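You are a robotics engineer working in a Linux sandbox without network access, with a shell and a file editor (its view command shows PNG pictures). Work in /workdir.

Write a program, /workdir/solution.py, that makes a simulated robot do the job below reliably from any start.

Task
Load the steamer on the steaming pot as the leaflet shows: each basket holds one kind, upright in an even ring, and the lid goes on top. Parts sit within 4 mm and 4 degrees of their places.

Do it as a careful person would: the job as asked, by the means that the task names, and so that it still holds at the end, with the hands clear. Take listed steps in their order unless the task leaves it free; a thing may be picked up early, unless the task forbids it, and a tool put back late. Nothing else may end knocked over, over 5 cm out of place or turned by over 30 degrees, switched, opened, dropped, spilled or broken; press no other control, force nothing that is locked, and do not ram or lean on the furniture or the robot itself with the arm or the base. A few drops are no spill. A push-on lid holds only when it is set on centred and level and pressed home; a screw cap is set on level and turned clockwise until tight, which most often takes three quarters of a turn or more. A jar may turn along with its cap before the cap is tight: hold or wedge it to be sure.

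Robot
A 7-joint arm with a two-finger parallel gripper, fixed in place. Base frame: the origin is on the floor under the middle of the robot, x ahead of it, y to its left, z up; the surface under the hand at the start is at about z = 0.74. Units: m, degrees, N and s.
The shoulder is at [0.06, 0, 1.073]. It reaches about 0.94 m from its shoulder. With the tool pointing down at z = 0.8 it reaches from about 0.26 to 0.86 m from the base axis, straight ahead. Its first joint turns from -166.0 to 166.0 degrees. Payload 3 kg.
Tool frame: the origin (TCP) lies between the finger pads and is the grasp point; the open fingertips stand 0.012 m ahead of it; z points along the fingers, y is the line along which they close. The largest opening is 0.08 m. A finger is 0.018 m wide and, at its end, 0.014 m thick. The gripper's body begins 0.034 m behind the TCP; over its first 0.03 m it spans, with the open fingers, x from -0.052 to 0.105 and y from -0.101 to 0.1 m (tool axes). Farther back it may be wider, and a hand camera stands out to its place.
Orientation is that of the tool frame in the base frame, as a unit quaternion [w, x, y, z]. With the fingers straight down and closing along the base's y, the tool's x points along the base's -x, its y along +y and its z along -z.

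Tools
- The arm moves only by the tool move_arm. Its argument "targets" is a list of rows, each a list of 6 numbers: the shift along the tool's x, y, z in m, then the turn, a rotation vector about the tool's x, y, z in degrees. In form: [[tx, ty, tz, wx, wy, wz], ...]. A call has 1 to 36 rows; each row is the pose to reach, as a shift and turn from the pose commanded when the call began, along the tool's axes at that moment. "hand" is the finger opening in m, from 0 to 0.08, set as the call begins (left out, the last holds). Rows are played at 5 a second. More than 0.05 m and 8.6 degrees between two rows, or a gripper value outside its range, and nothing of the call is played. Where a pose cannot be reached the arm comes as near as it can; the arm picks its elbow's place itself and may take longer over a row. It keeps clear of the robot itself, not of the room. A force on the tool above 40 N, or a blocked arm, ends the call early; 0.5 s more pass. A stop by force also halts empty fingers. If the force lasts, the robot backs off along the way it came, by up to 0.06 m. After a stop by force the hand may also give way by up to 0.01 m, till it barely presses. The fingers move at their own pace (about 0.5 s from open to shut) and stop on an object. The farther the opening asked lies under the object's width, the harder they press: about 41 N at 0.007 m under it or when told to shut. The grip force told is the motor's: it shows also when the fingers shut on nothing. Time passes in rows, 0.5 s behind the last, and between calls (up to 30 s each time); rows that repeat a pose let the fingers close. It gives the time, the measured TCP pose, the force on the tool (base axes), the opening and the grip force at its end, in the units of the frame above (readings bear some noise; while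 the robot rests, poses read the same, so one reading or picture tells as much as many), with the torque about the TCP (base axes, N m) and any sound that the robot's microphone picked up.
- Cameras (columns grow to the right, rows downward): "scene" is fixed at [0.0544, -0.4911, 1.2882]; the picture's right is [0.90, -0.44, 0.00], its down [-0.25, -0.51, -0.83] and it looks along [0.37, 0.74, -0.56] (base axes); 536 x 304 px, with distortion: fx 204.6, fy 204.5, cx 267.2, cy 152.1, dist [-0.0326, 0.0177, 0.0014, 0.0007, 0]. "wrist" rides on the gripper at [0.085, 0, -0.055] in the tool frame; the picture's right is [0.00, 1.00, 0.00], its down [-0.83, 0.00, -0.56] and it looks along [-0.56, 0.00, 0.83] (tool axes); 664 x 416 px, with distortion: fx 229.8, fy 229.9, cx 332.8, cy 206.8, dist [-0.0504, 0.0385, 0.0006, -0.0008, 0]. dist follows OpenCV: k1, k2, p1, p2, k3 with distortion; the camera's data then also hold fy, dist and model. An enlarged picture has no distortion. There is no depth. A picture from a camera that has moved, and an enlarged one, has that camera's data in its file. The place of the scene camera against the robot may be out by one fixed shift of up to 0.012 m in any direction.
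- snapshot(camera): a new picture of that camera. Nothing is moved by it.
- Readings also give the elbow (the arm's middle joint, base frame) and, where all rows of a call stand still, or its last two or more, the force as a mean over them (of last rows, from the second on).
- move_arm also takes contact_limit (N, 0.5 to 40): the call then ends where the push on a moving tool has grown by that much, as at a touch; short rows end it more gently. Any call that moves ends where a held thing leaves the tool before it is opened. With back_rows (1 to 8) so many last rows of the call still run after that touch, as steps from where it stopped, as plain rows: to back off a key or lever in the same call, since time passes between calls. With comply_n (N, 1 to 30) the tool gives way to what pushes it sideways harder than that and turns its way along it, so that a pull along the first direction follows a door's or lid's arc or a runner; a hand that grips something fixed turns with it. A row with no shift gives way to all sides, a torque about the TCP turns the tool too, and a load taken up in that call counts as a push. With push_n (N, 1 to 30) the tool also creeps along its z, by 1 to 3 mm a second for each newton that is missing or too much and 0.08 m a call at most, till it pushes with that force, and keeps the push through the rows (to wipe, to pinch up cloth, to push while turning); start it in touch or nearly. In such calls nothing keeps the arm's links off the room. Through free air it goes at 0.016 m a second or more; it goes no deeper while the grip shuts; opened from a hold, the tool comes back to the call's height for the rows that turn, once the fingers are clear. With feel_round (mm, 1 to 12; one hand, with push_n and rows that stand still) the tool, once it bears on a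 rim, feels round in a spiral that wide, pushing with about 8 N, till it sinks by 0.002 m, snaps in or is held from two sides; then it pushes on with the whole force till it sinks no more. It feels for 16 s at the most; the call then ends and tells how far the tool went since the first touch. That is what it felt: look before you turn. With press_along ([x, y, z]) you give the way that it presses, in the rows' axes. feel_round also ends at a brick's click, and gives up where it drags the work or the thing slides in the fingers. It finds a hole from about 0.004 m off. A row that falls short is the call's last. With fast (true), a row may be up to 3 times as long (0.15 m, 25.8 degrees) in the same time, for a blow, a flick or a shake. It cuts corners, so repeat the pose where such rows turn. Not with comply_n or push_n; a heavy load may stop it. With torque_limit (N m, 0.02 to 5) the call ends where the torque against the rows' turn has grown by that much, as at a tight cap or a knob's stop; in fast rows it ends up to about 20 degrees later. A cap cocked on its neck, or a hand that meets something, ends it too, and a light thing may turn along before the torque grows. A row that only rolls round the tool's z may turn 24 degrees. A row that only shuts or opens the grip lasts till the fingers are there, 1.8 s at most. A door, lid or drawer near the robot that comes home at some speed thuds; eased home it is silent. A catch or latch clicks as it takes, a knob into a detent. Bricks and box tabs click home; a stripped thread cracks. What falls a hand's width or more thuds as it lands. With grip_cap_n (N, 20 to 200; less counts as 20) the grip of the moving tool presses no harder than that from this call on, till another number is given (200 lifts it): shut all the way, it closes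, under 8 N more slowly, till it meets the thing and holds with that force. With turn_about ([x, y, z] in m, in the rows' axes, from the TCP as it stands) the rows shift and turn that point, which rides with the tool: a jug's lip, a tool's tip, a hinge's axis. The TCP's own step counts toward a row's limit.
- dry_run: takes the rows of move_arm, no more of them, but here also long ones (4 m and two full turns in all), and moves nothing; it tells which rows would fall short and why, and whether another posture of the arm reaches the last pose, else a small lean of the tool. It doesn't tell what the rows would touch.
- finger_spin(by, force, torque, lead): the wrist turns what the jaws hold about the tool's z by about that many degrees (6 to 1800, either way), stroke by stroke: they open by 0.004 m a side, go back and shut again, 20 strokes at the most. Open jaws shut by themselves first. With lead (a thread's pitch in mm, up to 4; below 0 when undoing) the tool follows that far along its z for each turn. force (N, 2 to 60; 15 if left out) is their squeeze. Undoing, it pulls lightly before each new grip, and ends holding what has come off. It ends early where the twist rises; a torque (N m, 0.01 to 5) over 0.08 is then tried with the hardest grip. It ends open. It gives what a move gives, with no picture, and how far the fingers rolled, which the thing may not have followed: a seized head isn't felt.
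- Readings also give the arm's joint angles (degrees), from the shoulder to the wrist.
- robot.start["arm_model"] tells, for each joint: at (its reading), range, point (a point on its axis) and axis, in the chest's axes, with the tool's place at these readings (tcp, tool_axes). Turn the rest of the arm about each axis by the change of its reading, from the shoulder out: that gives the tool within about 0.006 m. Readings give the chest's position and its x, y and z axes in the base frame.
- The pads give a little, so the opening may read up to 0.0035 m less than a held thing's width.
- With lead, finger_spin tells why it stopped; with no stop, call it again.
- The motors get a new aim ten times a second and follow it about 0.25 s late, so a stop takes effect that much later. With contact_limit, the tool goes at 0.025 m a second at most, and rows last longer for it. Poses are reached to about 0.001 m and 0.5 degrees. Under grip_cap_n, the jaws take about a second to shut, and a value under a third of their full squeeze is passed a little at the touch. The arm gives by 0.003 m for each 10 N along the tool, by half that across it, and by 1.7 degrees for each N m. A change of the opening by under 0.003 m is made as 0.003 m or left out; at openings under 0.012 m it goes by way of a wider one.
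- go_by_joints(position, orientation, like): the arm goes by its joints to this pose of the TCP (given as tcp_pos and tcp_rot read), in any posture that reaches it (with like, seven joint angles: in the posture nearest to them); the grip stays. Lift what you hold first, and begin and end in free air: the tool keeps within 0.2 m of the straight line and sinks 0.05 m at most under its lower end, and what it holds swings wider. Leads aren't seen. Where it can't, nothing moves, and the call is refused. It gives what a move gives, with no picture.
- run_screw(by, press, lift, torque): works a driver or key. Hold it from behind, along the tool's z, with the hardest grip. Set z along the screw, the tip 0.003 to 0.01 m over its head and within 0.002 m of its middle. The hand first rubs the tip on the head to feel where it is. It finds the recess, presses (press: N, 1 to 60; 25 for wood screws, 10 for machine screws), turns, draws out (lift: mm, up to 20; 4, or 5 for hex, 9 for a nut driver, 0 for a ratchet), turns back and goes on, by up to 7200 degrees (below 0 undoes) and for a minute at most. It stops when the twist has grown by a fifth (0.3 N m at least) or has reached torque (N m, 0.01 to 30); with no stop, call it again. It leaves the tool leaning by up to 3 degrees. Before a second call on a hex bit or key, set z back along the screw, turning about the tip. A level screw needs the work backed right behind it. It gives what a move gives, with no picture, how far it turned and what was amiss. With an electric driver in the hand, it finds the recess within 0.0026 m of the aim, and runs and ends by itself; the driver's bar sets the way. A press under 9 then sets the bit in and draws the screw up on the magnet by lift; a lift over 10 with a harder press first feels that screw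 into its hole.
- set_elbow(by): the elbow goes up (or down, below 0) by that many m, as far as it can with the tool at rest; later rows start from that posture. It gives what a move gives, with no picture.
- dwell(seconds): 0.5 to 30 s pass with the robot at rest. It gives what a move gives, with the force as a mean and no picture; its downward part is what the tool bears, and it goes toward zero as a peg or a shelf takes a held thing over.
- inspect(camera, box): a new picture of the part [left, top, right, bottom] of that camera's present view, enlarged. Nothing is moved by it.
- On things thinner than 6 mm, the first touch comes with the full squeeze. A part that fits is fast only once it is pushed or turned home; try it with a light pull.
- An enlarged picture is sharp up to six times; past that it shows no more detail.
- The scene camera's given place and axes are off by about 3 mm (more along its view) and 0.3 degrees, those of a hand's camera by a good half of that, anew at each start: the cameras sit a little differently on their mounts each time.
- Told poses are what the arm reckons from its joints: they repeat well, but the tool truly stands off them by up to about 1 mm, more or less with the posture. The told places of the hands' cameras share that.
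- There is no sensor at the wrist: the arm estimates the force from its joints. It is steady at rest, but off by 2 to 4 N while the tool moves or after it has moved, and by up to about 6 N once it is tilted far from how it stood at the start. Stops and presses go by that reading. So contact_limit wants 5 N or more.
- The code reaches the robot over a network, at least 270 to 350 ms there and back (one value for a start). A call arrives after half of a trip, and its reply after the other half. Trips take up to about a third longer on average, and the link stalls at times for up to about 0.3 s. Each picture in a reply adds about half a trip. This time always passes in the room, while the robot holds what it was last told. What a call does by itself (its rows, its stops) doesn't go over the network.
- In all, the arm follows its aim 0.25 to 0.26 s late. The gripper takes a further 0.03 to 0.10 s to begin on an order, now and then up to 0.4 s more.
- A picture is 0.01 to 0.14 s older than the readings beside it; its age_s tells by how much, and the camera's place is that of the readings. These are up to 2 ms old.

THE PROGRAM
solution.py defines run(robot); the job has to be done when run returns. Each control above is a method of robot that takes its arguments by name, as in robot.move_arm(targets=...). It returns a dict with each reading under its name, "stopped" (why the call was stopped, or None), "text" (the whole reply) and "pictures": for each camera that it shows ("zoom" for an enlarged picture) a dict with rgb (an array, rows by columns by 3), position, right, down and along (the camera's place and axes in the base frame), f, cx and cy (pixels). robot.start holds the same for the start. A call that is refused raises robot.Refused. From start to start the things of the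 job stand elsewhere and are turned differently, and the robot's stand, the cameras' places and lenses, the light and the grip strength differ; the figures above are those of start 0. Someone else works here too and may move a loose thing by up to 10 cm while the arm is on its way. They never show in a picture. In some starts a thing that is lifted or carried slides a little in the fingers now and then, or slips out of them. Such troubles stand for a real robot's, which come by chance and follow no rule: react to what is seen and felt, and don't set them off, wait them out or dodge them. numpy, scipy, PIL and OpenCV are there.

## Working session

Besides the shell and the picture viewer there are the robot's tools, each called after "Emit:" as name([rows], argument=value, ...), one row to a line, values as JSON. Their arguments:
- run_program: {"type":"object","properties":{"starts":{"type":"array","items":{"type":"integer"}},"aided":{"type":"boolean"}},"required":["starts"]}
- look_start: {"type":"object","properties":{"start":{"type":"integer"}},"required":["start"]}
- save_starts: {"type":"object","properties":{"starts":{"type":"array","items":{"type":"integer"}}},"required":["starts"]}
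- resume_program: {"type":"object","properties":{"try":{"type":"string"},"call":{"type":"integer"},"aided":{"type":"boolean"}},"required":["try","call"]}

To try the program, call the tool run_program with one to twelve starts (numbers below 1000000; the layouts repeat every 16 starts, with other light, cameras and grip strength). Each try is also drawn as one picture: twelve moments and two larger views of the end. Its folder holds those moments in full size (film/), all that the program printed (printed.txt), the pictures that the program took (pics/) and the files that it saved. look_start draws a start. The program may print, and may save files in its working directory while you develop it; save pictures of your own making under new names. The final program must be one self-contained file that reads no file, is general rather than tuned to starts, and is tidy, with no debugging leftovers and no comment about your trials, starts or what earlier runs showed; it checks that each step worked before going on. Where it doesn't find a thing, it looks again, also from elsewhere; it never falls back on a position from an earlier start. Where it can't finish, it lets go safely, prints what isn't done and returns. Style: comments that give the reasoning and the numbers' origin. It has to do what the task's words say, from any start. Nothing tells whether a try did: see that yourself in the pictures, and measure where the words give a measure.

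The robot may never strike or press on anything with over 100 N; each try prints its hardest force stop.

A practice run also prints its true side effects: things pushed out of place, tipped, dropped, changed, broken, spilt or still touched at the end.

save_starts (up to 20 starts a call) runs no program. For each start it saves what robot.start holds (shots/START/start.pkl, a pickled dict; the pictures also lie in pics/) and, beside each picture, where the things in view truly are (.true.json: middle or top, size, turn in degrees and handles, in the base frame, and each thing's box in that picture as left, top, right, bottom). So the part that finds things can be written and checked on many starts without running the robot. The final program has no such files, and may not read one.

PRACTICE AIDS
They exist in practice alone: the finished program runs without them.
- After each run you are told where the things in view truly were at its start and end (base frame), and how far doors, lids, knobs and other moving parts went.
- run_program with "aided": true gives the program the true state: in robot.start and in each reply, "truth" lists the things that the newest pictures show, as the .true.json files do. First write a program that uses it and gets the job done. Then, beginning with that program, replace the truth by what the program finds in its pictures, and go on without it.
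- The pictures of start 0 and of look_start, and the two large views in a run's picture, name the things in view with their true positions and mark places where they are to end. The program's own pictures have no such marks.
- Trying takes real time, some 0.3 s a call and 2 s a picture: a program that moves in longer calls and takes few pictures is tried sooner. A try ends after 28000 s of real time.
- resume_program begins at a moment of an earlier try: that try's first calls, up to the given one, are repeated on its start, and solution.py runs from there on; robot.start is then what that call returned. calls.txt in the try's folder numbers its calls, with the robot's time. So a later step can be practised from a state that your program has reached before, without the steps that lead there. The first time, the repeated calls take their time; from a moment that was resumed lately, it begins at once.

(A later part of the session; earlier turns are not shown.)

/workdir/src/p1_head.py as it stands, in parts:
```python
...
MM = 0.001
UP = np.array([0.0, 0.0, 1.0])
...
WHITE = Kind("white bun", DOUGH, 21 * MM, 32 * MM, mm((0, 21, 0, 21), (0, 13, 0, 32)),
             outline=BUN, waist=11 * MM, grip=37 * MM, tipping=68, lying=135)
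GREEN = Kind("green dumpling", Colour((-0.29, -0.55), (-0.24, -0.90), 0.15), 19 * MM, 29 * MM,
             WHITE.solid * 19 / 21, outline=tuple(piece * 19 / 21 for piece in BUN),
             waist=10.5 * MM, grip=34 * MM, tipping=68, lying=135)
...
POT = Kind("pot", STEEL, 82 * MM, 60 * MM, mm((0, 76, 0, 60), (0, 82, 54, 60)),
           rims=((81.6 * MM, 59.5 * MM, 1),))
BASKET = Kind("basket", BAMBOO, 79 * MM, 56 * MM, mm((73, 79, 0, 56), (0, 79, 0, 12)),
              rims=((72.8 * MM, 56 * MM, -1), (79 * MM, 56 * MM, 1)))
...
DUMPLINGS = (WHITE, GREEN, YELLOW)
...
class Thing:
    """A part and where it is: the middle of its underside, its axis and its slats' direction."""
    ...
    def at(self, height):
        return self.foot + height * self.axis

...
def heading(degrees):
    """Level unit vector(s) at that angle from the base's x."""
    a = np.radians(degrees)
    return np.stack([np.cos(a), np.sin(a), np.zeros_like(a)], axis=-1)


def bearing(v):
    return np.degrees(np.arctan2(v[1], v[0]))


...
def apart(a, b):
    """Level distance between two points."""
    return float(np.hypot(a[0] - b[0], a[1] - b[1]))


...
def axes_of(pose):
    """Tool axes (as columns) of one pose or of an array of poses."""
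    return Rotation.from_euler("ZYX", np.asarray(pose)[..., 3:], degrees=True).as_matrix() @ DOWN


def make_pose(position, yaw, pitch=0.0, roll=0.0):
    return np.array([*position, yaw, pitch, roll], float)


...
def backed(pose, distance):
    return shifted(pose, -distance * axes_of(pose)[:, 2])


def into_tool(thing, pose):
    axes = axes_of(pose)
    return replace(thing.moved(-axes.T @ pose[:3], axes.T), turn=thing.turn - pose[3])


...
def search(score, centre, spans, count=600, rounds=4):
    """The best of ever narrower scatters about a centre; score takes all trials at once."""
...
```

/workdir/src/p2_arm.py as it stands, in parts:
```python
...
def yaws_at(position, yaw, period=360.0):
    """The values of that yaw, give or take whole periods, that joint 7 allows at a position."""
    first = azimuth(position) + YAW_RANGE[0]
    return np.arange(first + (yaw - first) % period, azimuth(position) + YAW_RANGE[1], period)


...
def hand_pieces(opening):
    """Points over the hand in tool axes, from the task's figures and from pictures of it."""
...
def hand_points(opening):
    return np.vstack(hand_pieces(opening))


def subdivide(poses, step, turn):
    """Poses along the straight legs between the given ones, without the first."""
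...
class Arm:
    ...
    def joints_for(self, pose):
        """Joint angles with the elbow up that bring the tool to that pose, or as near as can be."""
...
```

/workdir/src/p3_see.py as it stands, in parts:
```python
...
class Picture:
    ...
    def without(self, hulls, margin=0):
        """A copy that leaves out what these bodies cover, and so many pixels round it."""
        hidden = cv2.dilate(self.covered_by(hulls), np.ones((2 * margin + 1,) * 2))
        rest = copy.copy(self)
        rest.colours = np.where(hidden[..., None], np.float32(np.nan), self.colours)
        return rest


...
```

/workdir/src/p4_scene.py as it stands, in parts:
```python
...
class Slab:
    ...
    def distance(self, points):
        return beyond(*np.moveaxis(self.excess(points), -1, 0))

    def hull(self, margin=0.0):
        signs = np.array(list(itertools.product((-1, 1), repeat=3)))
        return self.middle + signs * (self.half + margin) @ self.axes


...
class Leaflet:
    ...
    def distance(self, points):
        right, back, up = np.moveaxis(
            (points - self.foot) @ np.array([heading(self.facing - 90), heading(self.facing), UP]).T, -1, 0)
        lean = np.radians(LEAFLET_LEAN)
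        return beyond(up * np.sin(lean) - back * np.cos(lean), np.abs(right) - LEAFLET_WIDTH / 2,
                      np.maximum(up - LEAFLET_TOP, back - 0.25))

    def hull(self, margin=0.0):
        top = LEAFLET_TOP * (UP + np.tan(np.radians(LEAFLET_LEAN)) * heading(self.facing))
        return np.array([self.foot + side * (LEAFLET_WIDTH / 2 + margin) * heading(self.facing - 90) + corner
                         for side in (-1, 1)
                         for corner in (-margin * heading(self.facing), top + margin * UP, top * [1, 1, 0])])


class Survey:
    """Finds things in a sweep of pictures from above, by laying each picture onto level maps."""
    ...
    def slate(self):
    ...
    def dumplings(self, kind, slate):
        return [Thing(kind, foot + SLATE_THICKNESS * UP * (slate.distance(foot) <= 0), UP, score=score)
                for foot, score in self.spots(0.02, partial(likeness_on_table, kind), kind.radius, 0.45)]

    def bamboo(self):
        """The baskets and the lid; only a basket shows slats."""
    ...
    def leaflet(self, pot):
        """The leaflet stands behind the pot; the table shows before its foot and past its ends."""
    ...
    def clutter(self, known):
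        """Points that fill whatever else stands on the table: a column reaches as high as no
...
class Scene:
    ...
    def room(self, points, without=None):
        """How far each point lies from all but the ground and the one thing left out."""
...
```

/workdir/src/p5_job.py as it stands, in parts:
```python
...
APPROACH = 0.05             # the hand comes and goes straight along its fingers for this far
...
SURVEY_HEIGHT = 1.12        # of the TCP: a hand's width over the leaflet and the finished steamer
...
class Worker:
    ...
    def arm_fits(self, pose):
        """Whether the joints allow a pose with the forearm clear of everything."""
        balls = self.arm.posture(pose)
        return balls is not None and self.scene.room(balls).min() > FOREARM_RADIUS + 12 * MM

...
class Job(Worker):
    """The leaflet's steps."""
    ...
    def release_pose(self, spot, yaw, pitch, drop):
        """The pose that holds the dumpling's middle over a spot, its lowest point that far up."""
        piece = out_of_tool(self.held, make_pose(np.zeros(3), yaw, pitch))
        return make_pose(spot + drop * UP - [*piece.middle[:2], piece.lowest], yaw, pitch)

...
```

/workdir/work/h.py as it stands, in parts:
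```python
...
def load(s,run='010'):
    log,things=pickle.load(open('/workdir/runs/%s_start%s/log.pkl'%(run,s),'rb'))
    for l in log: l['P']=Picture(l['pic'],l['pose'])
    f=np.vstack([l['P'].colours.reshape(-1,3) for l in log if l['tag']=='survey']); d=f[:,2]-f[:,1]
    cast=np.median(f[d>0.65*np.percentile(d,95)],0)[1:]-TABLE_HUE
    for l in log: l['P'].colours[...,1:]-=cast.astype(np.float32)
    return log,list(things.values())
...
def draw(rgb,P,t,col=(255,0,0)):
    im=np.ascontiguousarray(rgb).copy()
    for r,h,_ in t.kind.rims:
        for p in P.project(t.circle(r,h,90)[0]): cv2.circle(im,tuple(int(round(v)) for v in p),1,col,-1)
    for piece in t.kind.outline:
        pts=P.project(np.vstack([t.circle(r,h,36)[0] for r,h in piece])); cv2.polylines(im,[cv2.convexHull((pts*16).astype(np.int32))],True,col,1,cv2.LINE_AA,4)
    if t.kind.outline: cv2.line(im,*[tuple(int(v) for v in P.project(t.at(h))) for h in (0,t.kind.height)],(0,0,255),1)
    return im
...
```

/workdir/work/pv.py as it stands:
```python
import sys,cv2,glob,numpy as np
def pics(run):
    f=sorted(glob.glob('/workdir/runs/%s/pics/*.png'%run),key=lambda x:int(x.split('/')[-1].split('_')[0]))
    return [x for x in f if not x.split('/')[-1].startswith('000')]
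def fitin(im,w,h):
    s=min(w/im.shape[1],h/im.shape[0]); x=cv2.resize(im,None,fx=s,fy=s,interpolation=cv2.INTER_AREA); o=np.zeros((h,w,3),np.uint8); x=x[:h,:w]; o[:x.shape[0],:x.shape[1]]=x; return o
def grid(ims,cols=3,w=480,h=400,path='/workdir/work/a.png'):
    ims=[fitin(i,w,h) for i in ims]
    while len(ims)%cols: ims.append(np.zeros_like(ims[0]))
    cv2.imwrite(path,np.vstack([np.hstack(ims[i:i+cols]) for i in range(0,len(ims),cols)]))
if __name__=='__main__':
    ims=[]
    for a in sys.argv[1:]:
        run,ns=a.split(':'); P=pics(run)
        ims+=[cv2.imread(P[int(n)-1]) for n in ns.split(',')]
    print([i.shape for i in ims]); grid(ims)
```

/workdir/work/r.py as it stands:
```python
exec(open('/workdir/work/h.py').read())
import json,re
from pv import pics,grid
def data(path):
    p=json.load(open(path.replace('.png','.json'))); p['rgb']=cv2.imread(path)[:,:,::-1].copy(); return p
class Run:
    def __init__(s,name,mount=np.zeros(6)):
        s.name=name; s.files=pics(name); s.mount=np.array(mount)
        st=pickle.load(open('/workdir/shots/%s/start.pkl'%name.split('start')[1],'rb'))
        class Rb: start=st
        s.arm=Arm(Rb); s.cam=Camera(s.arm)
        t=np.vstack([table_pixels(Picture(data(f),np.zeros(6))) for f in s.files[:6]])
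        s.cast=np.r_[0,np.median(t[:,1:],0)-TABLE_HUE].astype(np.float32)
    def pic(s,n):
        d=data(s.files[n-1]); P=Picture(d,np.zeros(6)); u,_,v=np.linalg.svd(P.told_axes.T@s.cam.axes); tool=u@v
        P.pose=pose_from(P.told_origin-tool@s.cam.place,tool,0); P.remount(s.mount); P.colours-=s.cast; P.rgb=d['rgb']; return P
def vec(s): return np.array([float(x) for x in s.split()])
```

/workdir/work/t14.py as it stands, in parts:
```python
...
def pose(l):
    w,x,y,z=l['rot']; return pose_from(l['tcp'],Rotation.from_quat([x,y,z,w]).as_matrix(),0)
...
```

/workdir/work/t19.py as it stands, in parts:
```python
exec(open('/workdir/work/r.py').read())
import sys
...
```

```bash
cd /workdir && python3 work/odd.py 019_start9 570 600 | cut -c1-170;  python3 work/odd.py 019_start9 640 760 | cut -c1-170; echo; python3 work/odd.py 019_start1 530 630 | cut -c1-230;  echo; python3 work/odd.py 019_start1 975 1075 | cut -c1-190; python3 work/odd.py 019_start1 1250 1460 | cut -c1-190; echo; python3 work/odd.py 019_start6 1120 1390 | cut -c1-170
```

```text
 575.1 c299 p91 measure green [208.4 339.2 740. ] tilt 0.1 ag 0.97 | err [0.5 0.2 0.5] tt 0
 587.1 c308 p93 stopped stopped in row 4: the held thing left the tool; the commande F 0.3 gap 0.0341
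 591.8 c311 p94 SETBACK the green dumpling slipped out of the fingers ag 1.00
 650.3 c343 p108 SURVEY h 740.3 mount [0.8 -0.1 -0.5 -0.8 0.3 -0.5] pot [388.8 431.4 740.3] tilt 0.0 | err [-0.2 0.4 0.3] tt 0
 l(20,608)0.89 b(164,768)0.80 g(620,184)0.85 g(796,212)0.72 g(212,336)0.70 y(472,152)0.88 y(400,236)0.82 y(676,256)0.78 y(572,72)0.76 y(644,68)0.47 44649
 661.3 c348 p110 measure basket [388.3 431.1 840. ] tilt 0.0 ag 0.96 | err [0.3 0.1 0. ] tt 0
 661.3 c348 p110 RING [-1.2 -0.2 -0. ] t0
 671.3 c352 p112 measure green [208.5 338.9 739.9] tilt 0.2 ag 0.99 | err [-0.4 0.9 -0.6] tt 0
 683.5 c360 p114 took [208.5 338.9 757.4 7.3 0. 0. ] open 52 gap 34.5 F 2.3 Fs [3.5, 16.2, 21.7, 14.2] mid [-1. 0. 4.1]
 688.7 c362 p115 held: mid [-1. 0. 4.2] axis [-0.7 0.3 -57.3] green [387.5 473.8 903.5] tilt 0.6 ag 0.94 F 1.6 | err [0.4 -0.1 0. ] tt 0
 696.3 c366 p115 let go [388.3 471.1 870.5 90. 0. 0. ] green [388.5 472.2 853.8] tilt 0.8 | err [0.4 -0.7 1.3] tt 0
 704.1 c370 p117 measure basket [388.1 431.1 840. ] tilt 0.0 ag 0.97 | err [0.1 0.1 0. ] tt 0
 704.1 c370 p117 RING [-0.5 0.2 -1.1] t0 [-1.1 0. -0.8] t0
 714.9 c375 p119 measure green [625.6 181.4 773.6] tilt 133.6 ag 1.00 | err [-0.1 0.3 0.6] tt 135
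 735.8 c385 p121 took [615.5 185.5 769.8 -22.2 -25. 0. ] open 52 gap 34.6 F 0.9 Fs [1.8, 1.7] mid [1.2 0. 4.3]
 749.3 c391 p121 let go [597.4 188.2 773.9 -70.3 50. 0. ] green [600.1 181.2 765.2] tilt 58.6 | err [-6.1 19.9 8.7] tt 0
 756.1 c395 p123 measure green [601.7 172.5 750. ] tilt 0.1 ag 1.00 | err [-0.3 -0.5 0.5] tt 0

 531.1 c279 p86 measure basket [556.3 17.9 840.6] tilt 0.0 ag 0.96 | err [1.3 -1.1 0.6] tt 0
 531.1 c279 p86 RING [-0.6 0.1 -1. ] t0
 542.0 c285 p88 measure green [326.8 -144.2 739.7] tilt 0.1 ag 1.00 | err [0.8 -1.2 0.2] tt 0
 555.9 c294 p90 took [326.8 -144.2 757.2 163.3 0. 0. ] open 52 gap 34.8 F 1.8 Fs [2.9, 2.1] mid [0.8 -0. 4.3]
 555.9 c294 p90 SETBACK there is no clear way for the hand ag 1.00
 566.4 c300 p90 let go [411.3 -147.7 769.3 157.2 0. 0. ] green [411.8 -148.1 752.3] tilt 0.7 | err [0.8 -0.9 2.8] tt 0
 627.5 c331 p104 SURVEY h 740.3 mount [-2. -1.2 2.5 1.5 1.8 0.9] pot [556.4 17.1 740.3] tilt 0.0 | err [1.4 -0.9 0.3] tt 0
 l(396,436)0.88 b(620,440)0.72 g(412,-148)0.94 g(388,-324)0.91 g(380,-244)0.90 y(556,-264)0.79 y(580,-340)0.78 y(696,-276)0.56 y(480,-436)0.51 y(348,-452)0.49 90710

 978.6 c510 p162 measure yellow [560.8 -197.8 750.6] tilt 0.1 ag 0.97 | err [0.8 -0.8 1.1] tt 0
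 993.5 c518 p164 stopped stopped in row 4: the held thing left the tool; the commande F 0.1 gap 0.0278
 998.0 c521 p165 SETBACK the yellow dumpling slipped out of the fingers ag 0.96
1054.5 c553 p179 SURVEY h 740.3 mount [-2. -1.2 2.5 1.5 1.8 0.9] pot [556.4 17.1 740.3] tilt 0.0 | err [1.4 -0.9 0.3] tt 0
 l(396,436)0.88 y(576,-340)0.77 y(556,-204)0.76 y(696,-276)0.59 y(480,-436)0.54 123816
1070.2 c560 p181 measure basket [555.7 16.6 888.6] tilt 0.0 ag 0.99 | err [1.7 -0.4 0.6] tt 0
1070.2 c560 p181 RING
1252.2 c654 p207 let go [517.5 33.4 918.6 156. 0. 0. ] yellow [518.5 33.1 901.3] tilt 0.1 | err [1.5 0.1 1.8] tt 0
1261.5 c659 p209 measure basket [555.6 16.7 888.5] tilt 0.0 ag 0.97 | err [1.6 -0.3 0.5] tt 0
1261.5 c659 p209 RING [0.4 -0.4 1. ] t0 [-0.7 0.3 1. ] t0 [-0.2 -0.5 1.2] t0 [-0.2 -0.1 1. ] t0
1261.5 c659 p209 SETBACK a yellow dumpling is missing ag 0.90
1319.6 c691 p223 SURVEY h 740.3 mount [-2. -1.2 2.5 1.5 1.8 0.9] pot [556.4 17.1 740.3] tilt 0.0 | err [1.4 -0.9 0.3] tt 0
 l(396,440)0.87 y(348,-452)0.50 105686
1334.7 c697 p225 measure basket [555.3 16.5 888.9] tilt 0.0 ag 0.99 | err [1.3 -0.5 0.9] tt 0
1334.7 c697 p225 RING [0.2 -0.4 1.1] t0 [-0.8 0.3 1.3] t0 [-0.2 0.2 1.2] t0 [-0.1 -0.5 1.2] t0
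1347.6 c701 p227 measure yellow [348.2 -452.5 740.4] tilt 0.0 ag 0.99 | err [0.2 -1.5 0.9] tt 0
1359.9 c709 p229 took [348.2 -452.5 757.4 62.1 0. 0. ] open 45 gap 28.6 F 2.9 Fs [1.8, 2.4] mid [0.8 0. 2.6]
1359.9 c710 p229 stopped stopped in row 19: the held thing left the tool; the command F 0.0 gap 0.0278
1359.9 c710 p229 SOUND ' [-0.0001, 0.0001, 1.073]\nchest axes: [[1.0, -0.0001, 0.0], [0.0001, 1.0, 0.0], [0.0, 0.0, 1.0]]\nheard: thud\nstopped in row 19: the held thing left the tool; the c
1369.7 c714 p231 SETBACK the yellow dumpling does not show in the hand ag 0.00
1377.3 c718 p232 SETBACK the yellow dumpling slipped out of the fingers ag 0.00
1438.8 c752 p247 SURVEY h 740.3 mount [-2. -1.2 2.5 1.5 1.8 0.9] pot [556.4 17.1 740.3] tilt 0.0 | err [1.4 -0.9 0.3] tt 0
 l(396,440)0.89 y(456,-200)0.81 91702
1455.5 c759 p249 measure basket [555.4 16.5 888.5] tilt 0.0 ag 0.98 | err [1.4 -0.5 0.5] tt 0
1455.5 c759 p249 RING [-0.7 0.4 1.1] t0 [0.2 -0.3 1. ] t0 [-0.1 -0.3 1.2] t0 [0.1 0.2 0.9] t0

1124.8 c606 p184 measure yellow [770.2 97.4 739.9] tilt 0.0 ag 0.97 | err [0.2 -0.6 0.4] tt 0
1137.1 c614 p186 took [770.2 97.4 756.9 55.5 0. 0. ] open 45 gap 28.3 F 2.7 Fs [2.5, 2.8] mid [1. -0. 3.2]
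1137.1 c615 p186 stopped stopped in row 12: the held thing left the tool; the command F 0.2 gap 0.0274
1137.1 c615 p186 SOUND ' position: [0.0, -0.0001, 1.073]\nchest axes: [[1.0, 0.0, 0.0], [0.0, 1.0, 0.0], [0.0, 0.0, 1.0]]\nheard: thud\nstopped in row 12: the held thing 
1144.0 c618 p188 SETBACK the yellow dumpling does not show in the hand ag 0.03
1152.3 c622 p189 SETBACK the yellow dumpling slipped out of the fingers ag 0.03
1205.3 c652 p202 SURVEY h 739.6 mount [0. 1. 0.2 -0.4 1. -0.1] pot [462. 425.9 739.6] tilt 0.0 | err [1. 0.9 -0.4] tt 0
 l(72,616)0.90 y(696,168)0.71 27976
1214.5 c656 p204 measure basket [462.3 425.6 887.5] tilt 0.0 ag 0.93 | err [0.3 0.6 -0.5] tt 0
1214.5 c656 p204 RING [1. 1. 1.3] t0 [-0.4 0.3 1.3] t0 [-0.3 -0.1 1.2] t0 [0.2 -0.1 1.3] t0
1226.3 c661 p206 measure yellow [696.9 167. 749.8] tilt 0.1 ag 0.97
1238.3 c669 p208 took [696.9 166.9 766.8 15.5 0. 0. ] open 45 gap 28.3 F 1.1 Fs [1.8, 1.3] mid [-0.5 0. 4.3]
1243.6 c671 p209 held: mid [-0.5 0. 4.5] axis [-0.4 -0.1 -57.3] yellow [468.4 383.5 951.9] tilt 0.3 ag 0.88 F 1.8
1250.9 c675 p209 let go [468.3 384.6 919.1 98.2 0. 0. ] yellow [468.1 385.2 900.4] tilt 0.5 | err [-33.8 -33.7 0.9] tt 0
1258.7 c679 p211 measure basket [462.3 425.4 887.3] tilt 0.0 ag 0.95 | err [0.3 0.4 -0.7] tt 0
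1258.7 c679 p211 RING [0.9 1.2 1.3] t0 [0.1 0.3 1.1] t0 [0.3 0.7 0.9] t0 [-0.4 0.2 1.4] t0 [-0.4 0.7 1.2] t0
1272.7 c684 p213 measure lid [68.8 619.1 738.6] tilt 0.0 ag 0.97
1285.0 c692 p215 took [68.8 619.1 787.6 100. 0. 0. ] open 50 gap 28.0 F 34.2 Fs [33.9, 34.2] mid [0.8 -0.1 22.6]
1285.0 c693 p215 stopped stopped in row 7: the held thing left the tool; the commande F 26.7 gap 0.0
1285.0 c693 p215 SOUND ' [-0.0001, -0.0003, 1.073]\nchest axes: [[1.0, 0.0, 0.0], [0.0, 1.0, 0.0002], [0.0, -0.0002, 1.0]]\nheard: thud\nstopped in row 7: the held thing 
1287.3 c693 p215 STOP stopped in row 7: the held thing left the tool; the commanded pose is now the measured one goal [462. 425.9 1014.3 100. 0. 0. ] at [ 75.7 614.4 1014
1288.5 c694 p215 SETBACK the lid slipped out of the fingers ag 0.90
1341.4 c726 p229 SURVEY h 739.6 mount [0. 1. 0.2 -0.4 1. -0.1] pot [462. 425.9 739.6] tilt 0.0 | err [1. 0.9 -0.4] tt 0
 l(72,612)0.90 29672
1350.9 c731 p231 measure lid [67.3 616.6 738.9] tilt 0.0 ag 0.99
1363.0 c739 p233 took [67.3 616.6 787.9 140. 0. 0. ] open 50 gap 28.0 F 34.2 Fs [33.9, 34.0] mid [0.6 -0.1 22.9]
1369.6 c742 p234 held: mid [-0.3 -0.1 23.4] axis [-0. -0.1 -57.3] lid [461. 426.4 965.3] tilt 0.1 ag 0.90 F 33.2
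1377.0 c747 p234 let go [462.2 425.6 984.8 140.3 -0. -0.1] lid [462.2 425.4 934.9] tilt 0.2
1385.4 c752 p236 measure lid [462.3 425.3 934.4] tilt 0.0 ag 0.96
1385.4 c752 p236 STACKED [ 0.2 -0.5 194.8]
```

```bash
cd /workdir && python3 work/pv.py 019_start2:26,28,30,33,34,35
```

```text
[(415, 664, 3), (415, 664, 3), (415, 664, 3), (415, 664, 3), (415, 664, 3), (415, 664, 3)]
```

View /workdir/work/a.png

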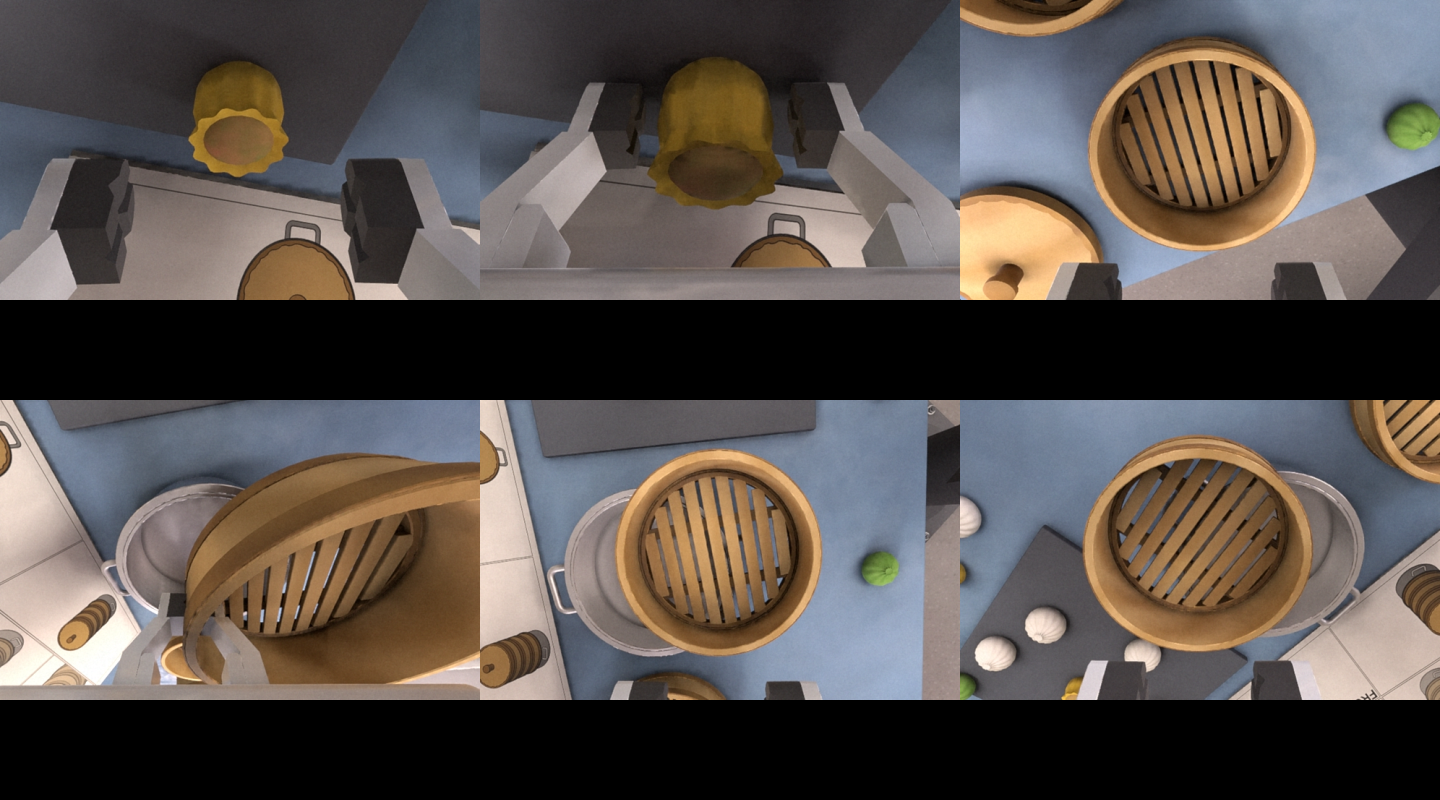

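```bash
cd /workdir && cat > work/t21.py <<'E'
exec(open('/workdir/work/r.py').read())
R=Run('019_start2',np.array([-2.9,1,1.1,-2.1,0,-1])*MM)
ims=[]
for n in (21,22,23,24,25,29,30,31,32):
    P=R.pic(n); im=draw(P.rgb,P,Thing(POT,np.array([.346,.449,.74]),UP),(255,0,0)); im=draw(im,P,Thing(POT,np.array([.383,.507,.74]),UP),(0,255,0))
    cv2.putText(im,str(n),(10,40),0,1.2,(255,255,0),2); ims.append(im[:,:,::-1])
grid(ims,3,440,276)
E
python3 work/t21.py
```

```text
(no output)
```

View /workdir/work/a.png

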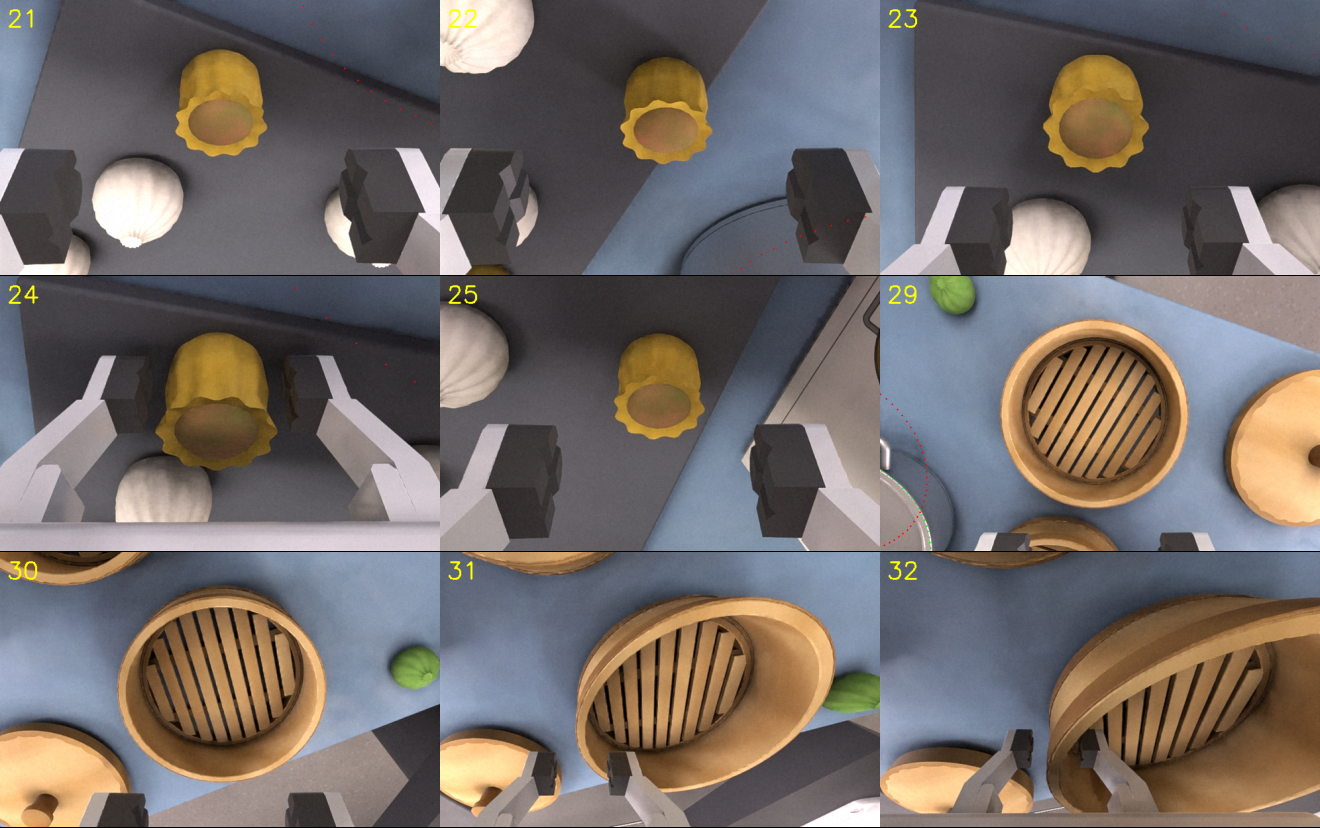

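```bash
cd /workdir && cat > work/w.py <<'E'
exec(open('/workdir/work/r.py').read())
def head(name,k=0):
    L=open('/workdir/runs/%s/dev.txt'%name).read().split('\n'); I=[i for i,x in enumerate(L) if 'SURVEY' in x]; l=L[I[k]]
    m=re.search(r'pot \[([^\]]*)\] tilt \S+ turn (\S+)',l)
    return vec(re.search(r'mount \[([^\]]*)\]',l)[1])*MM,int(re.search(r' p(\d+)',l)[1]),Thing(POT,vec(m[1])*MM,UP,float(m[2])),sum('STACKED' in x for x in L[:I[k]])
def blank(P,os=(.015,)): return P.without([P.pose[:3]+piece[piece[:,2]>-45*MM]@axes_of(P.pose).T for o in os for piece in hand_pieces(o-.004)[:5]],7)
def sweep_pics(R,p):
    out=[]
    while p>0:
        if 'wrist' in R.files[p-1]: out.append(blank(R.pic(p)))
        elif out: break
        p-=1
    return out[::-1]
def stack_of(pot,n): return [pot]+[Thing(BASKET,pot.at(.052+.048*i),UP,pot.turn) for i in range(n)]
def job_of(name,baskets=0):
    mount,p,pot,_=head(name); R=Run(name,mount)
    class Rb: start=pickle.load(open('/workdir/shots/%s/start.pkl'%name.split('start')[1],'rb')); Refused=Exception
    j=Job(Rb); sc=j.scene; sc.height=pot.foot[2]; sv=Survey(sweep_pics(R,p),sc.height)
    sc.table,sc.slate,sc.stack=sv.table,sv.slate(),[pot]; sc.leaflet=sv.leaflet(pot)
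    sc.loose=sv.bamboo()+[x for k in DUMPLINGS for x in sv.dumplings(k,sc.slate) if x.score>.45 and sc.leaflet.distance(x.middle)>0 and pot.distance(x.middle)>0]
    sc.clutter=sv.clutter([sc.slate,sc.leaflet,pot,*sc.loose]); sc.stack=stack_of(pot,baskets)
    return j,R
E
cat > work/t22.py <<'E'
exec(open('/workdir/work/w.py').read())
j,R=job_of('019_start1',2); sc=j.scene
sc.loose=[t for t in sc.loose if t.kind is not WHITE and apart(t.foot,(.327,-.144))>.02 and apart(t.foot,(.4,-.09))>.02]
j.arm.pose=make_pose([.3268,-.1442,.8072],163.3); j.arm.opening=.0348
j.held=into_tool(Thing(GREEN,np.array([.3268,-.1442,.7897]),UP),j.arm.pose)
b=sc.stack[-1]
start=j.arm.pose; points=np.vstack([hand_points(.0348),j.held.hull()])
for a in (45,135,225,315):
  place=b.at(.012)+.041*heading(b.turn+a)
  for yaw in yaws_at(place,bearing(place-b.foot),180):
    goal=backed(j.release_pose(place,yaw,0,.001),APPROACH); needed=min(0.02,0.8*j.room([start,goal],points))
    print(a,round(yaw),'needed %.1f'%(needed*1e3),end=': ')
    for height in np.arange(max(start[2],goal[2]),SURVEY_HEIGHT+.08,.06):
        over=[make_pose([*pose[:2],height],pose[3]) for pose in (start,goal)]
        path=subdivide([start,*map(within_reach,over[:1]+subdivide(over,.05,45)),goal],.015,8.)
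        bad=[p for p in path[1:] if not j.arm_fits(p)]
        print('%.0f/%d'%(j.room(path,points)*1e3,len(bad)),end=' ')
    print(bad and (bad[0],j.arm.joints_for(bad[0])))
print(j.arm.model['range'])
E
python3 work/t22.py; grep "measure basket" runs/019_start6/dev.txt | head -3 | cut -c1-170
```

```text
45 -51 needed 11.8: 7/0 15/5 15/5 15/5 15/5 (array([  0.33,  -0.14,   0.84, 163.3 ,   0.  ,   0.  ]), array([ -28.39,   -6.88,    0.  ,  173.08,   -0.  ,   13.81, -191.7 ]))
45 129 needed 11.8: 7/0 15/5 15/5 15/5 15/5 (array([  0.33,  -0.14,   0.84, 163.3 ,   0.  ,   0.  ]), array([ -28.39,   -6.88,    0.  ,  173.08,   -0.  ,   13.81, -191.7 ]))
135 39 needed 11.8: 7/0 15/5 15/5 15/5 15/5 (array([  0.33,  -0.14,   0.84, 163.3 ,   0.  ,   0.  ]), array([ -28.39,   -6.88,    0.  ,  173.08,   -0.  ,   13.81, -191.7 ]))
225 -51 needed 11.8: 7/0 15/5 15/5 15/5 15/5 (array([  0.33,  -0.14,   0.84, 163.3 ,   0.  ,   0.  ]), array([ -28.39,   -6.88,    0.  ,  173.08,   -0.  ,   13.81, -191.7 ]))
225 129 needed 11.8: 7/0 15/5 15/5 15/5 15/5 (array([  0.33,  -0.14,   0.84, 163.3 ,   0.  ,   0.  ]), array([ -28.39,   -6.88,    0.  ,  173.08,   -0.  ,   13.81, -191.7 ]))
315 39 needed 11.8: 7/0 15/5 15/5 15/5 15/5 (array([  0.33,  -0.14,   0.84, 163.3 ,   0.  ,   0.  ]), array([ -28.39,   -6.88,    0.  ,  173.08,   -0.  ,   13.81, -191.7 ]))
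[[-164.  164.]
 [ -99.   99.]
 [-164.  164.]
 [   6.  174.]
 [-164.  164.]
 [ -33.  179.]
 [-209.  119.]]
 192.9 c100 p33 measure basket [364.8 612.4 739.7] tilt 0.0 turn 0.0 ag 0.97  | err [ 0.8  0.4 -0.3] true tilt 0 yaw -45.0
 292.6 c156 p56 measure basket [433.3 614.3 740. ] tilt 0.0 turn 0.0 ag 0.98  | err [ 0.3  0.3 -0. ] true tilt 0 yaw -46.0
 324.4 c175 p61 measure basket [462.  426.1 791.8] tilt 0.0 turn -45.4 ag 1.00  | err [ 1.   0.1 -0.2] true tilt 0 yaw -45.0
```

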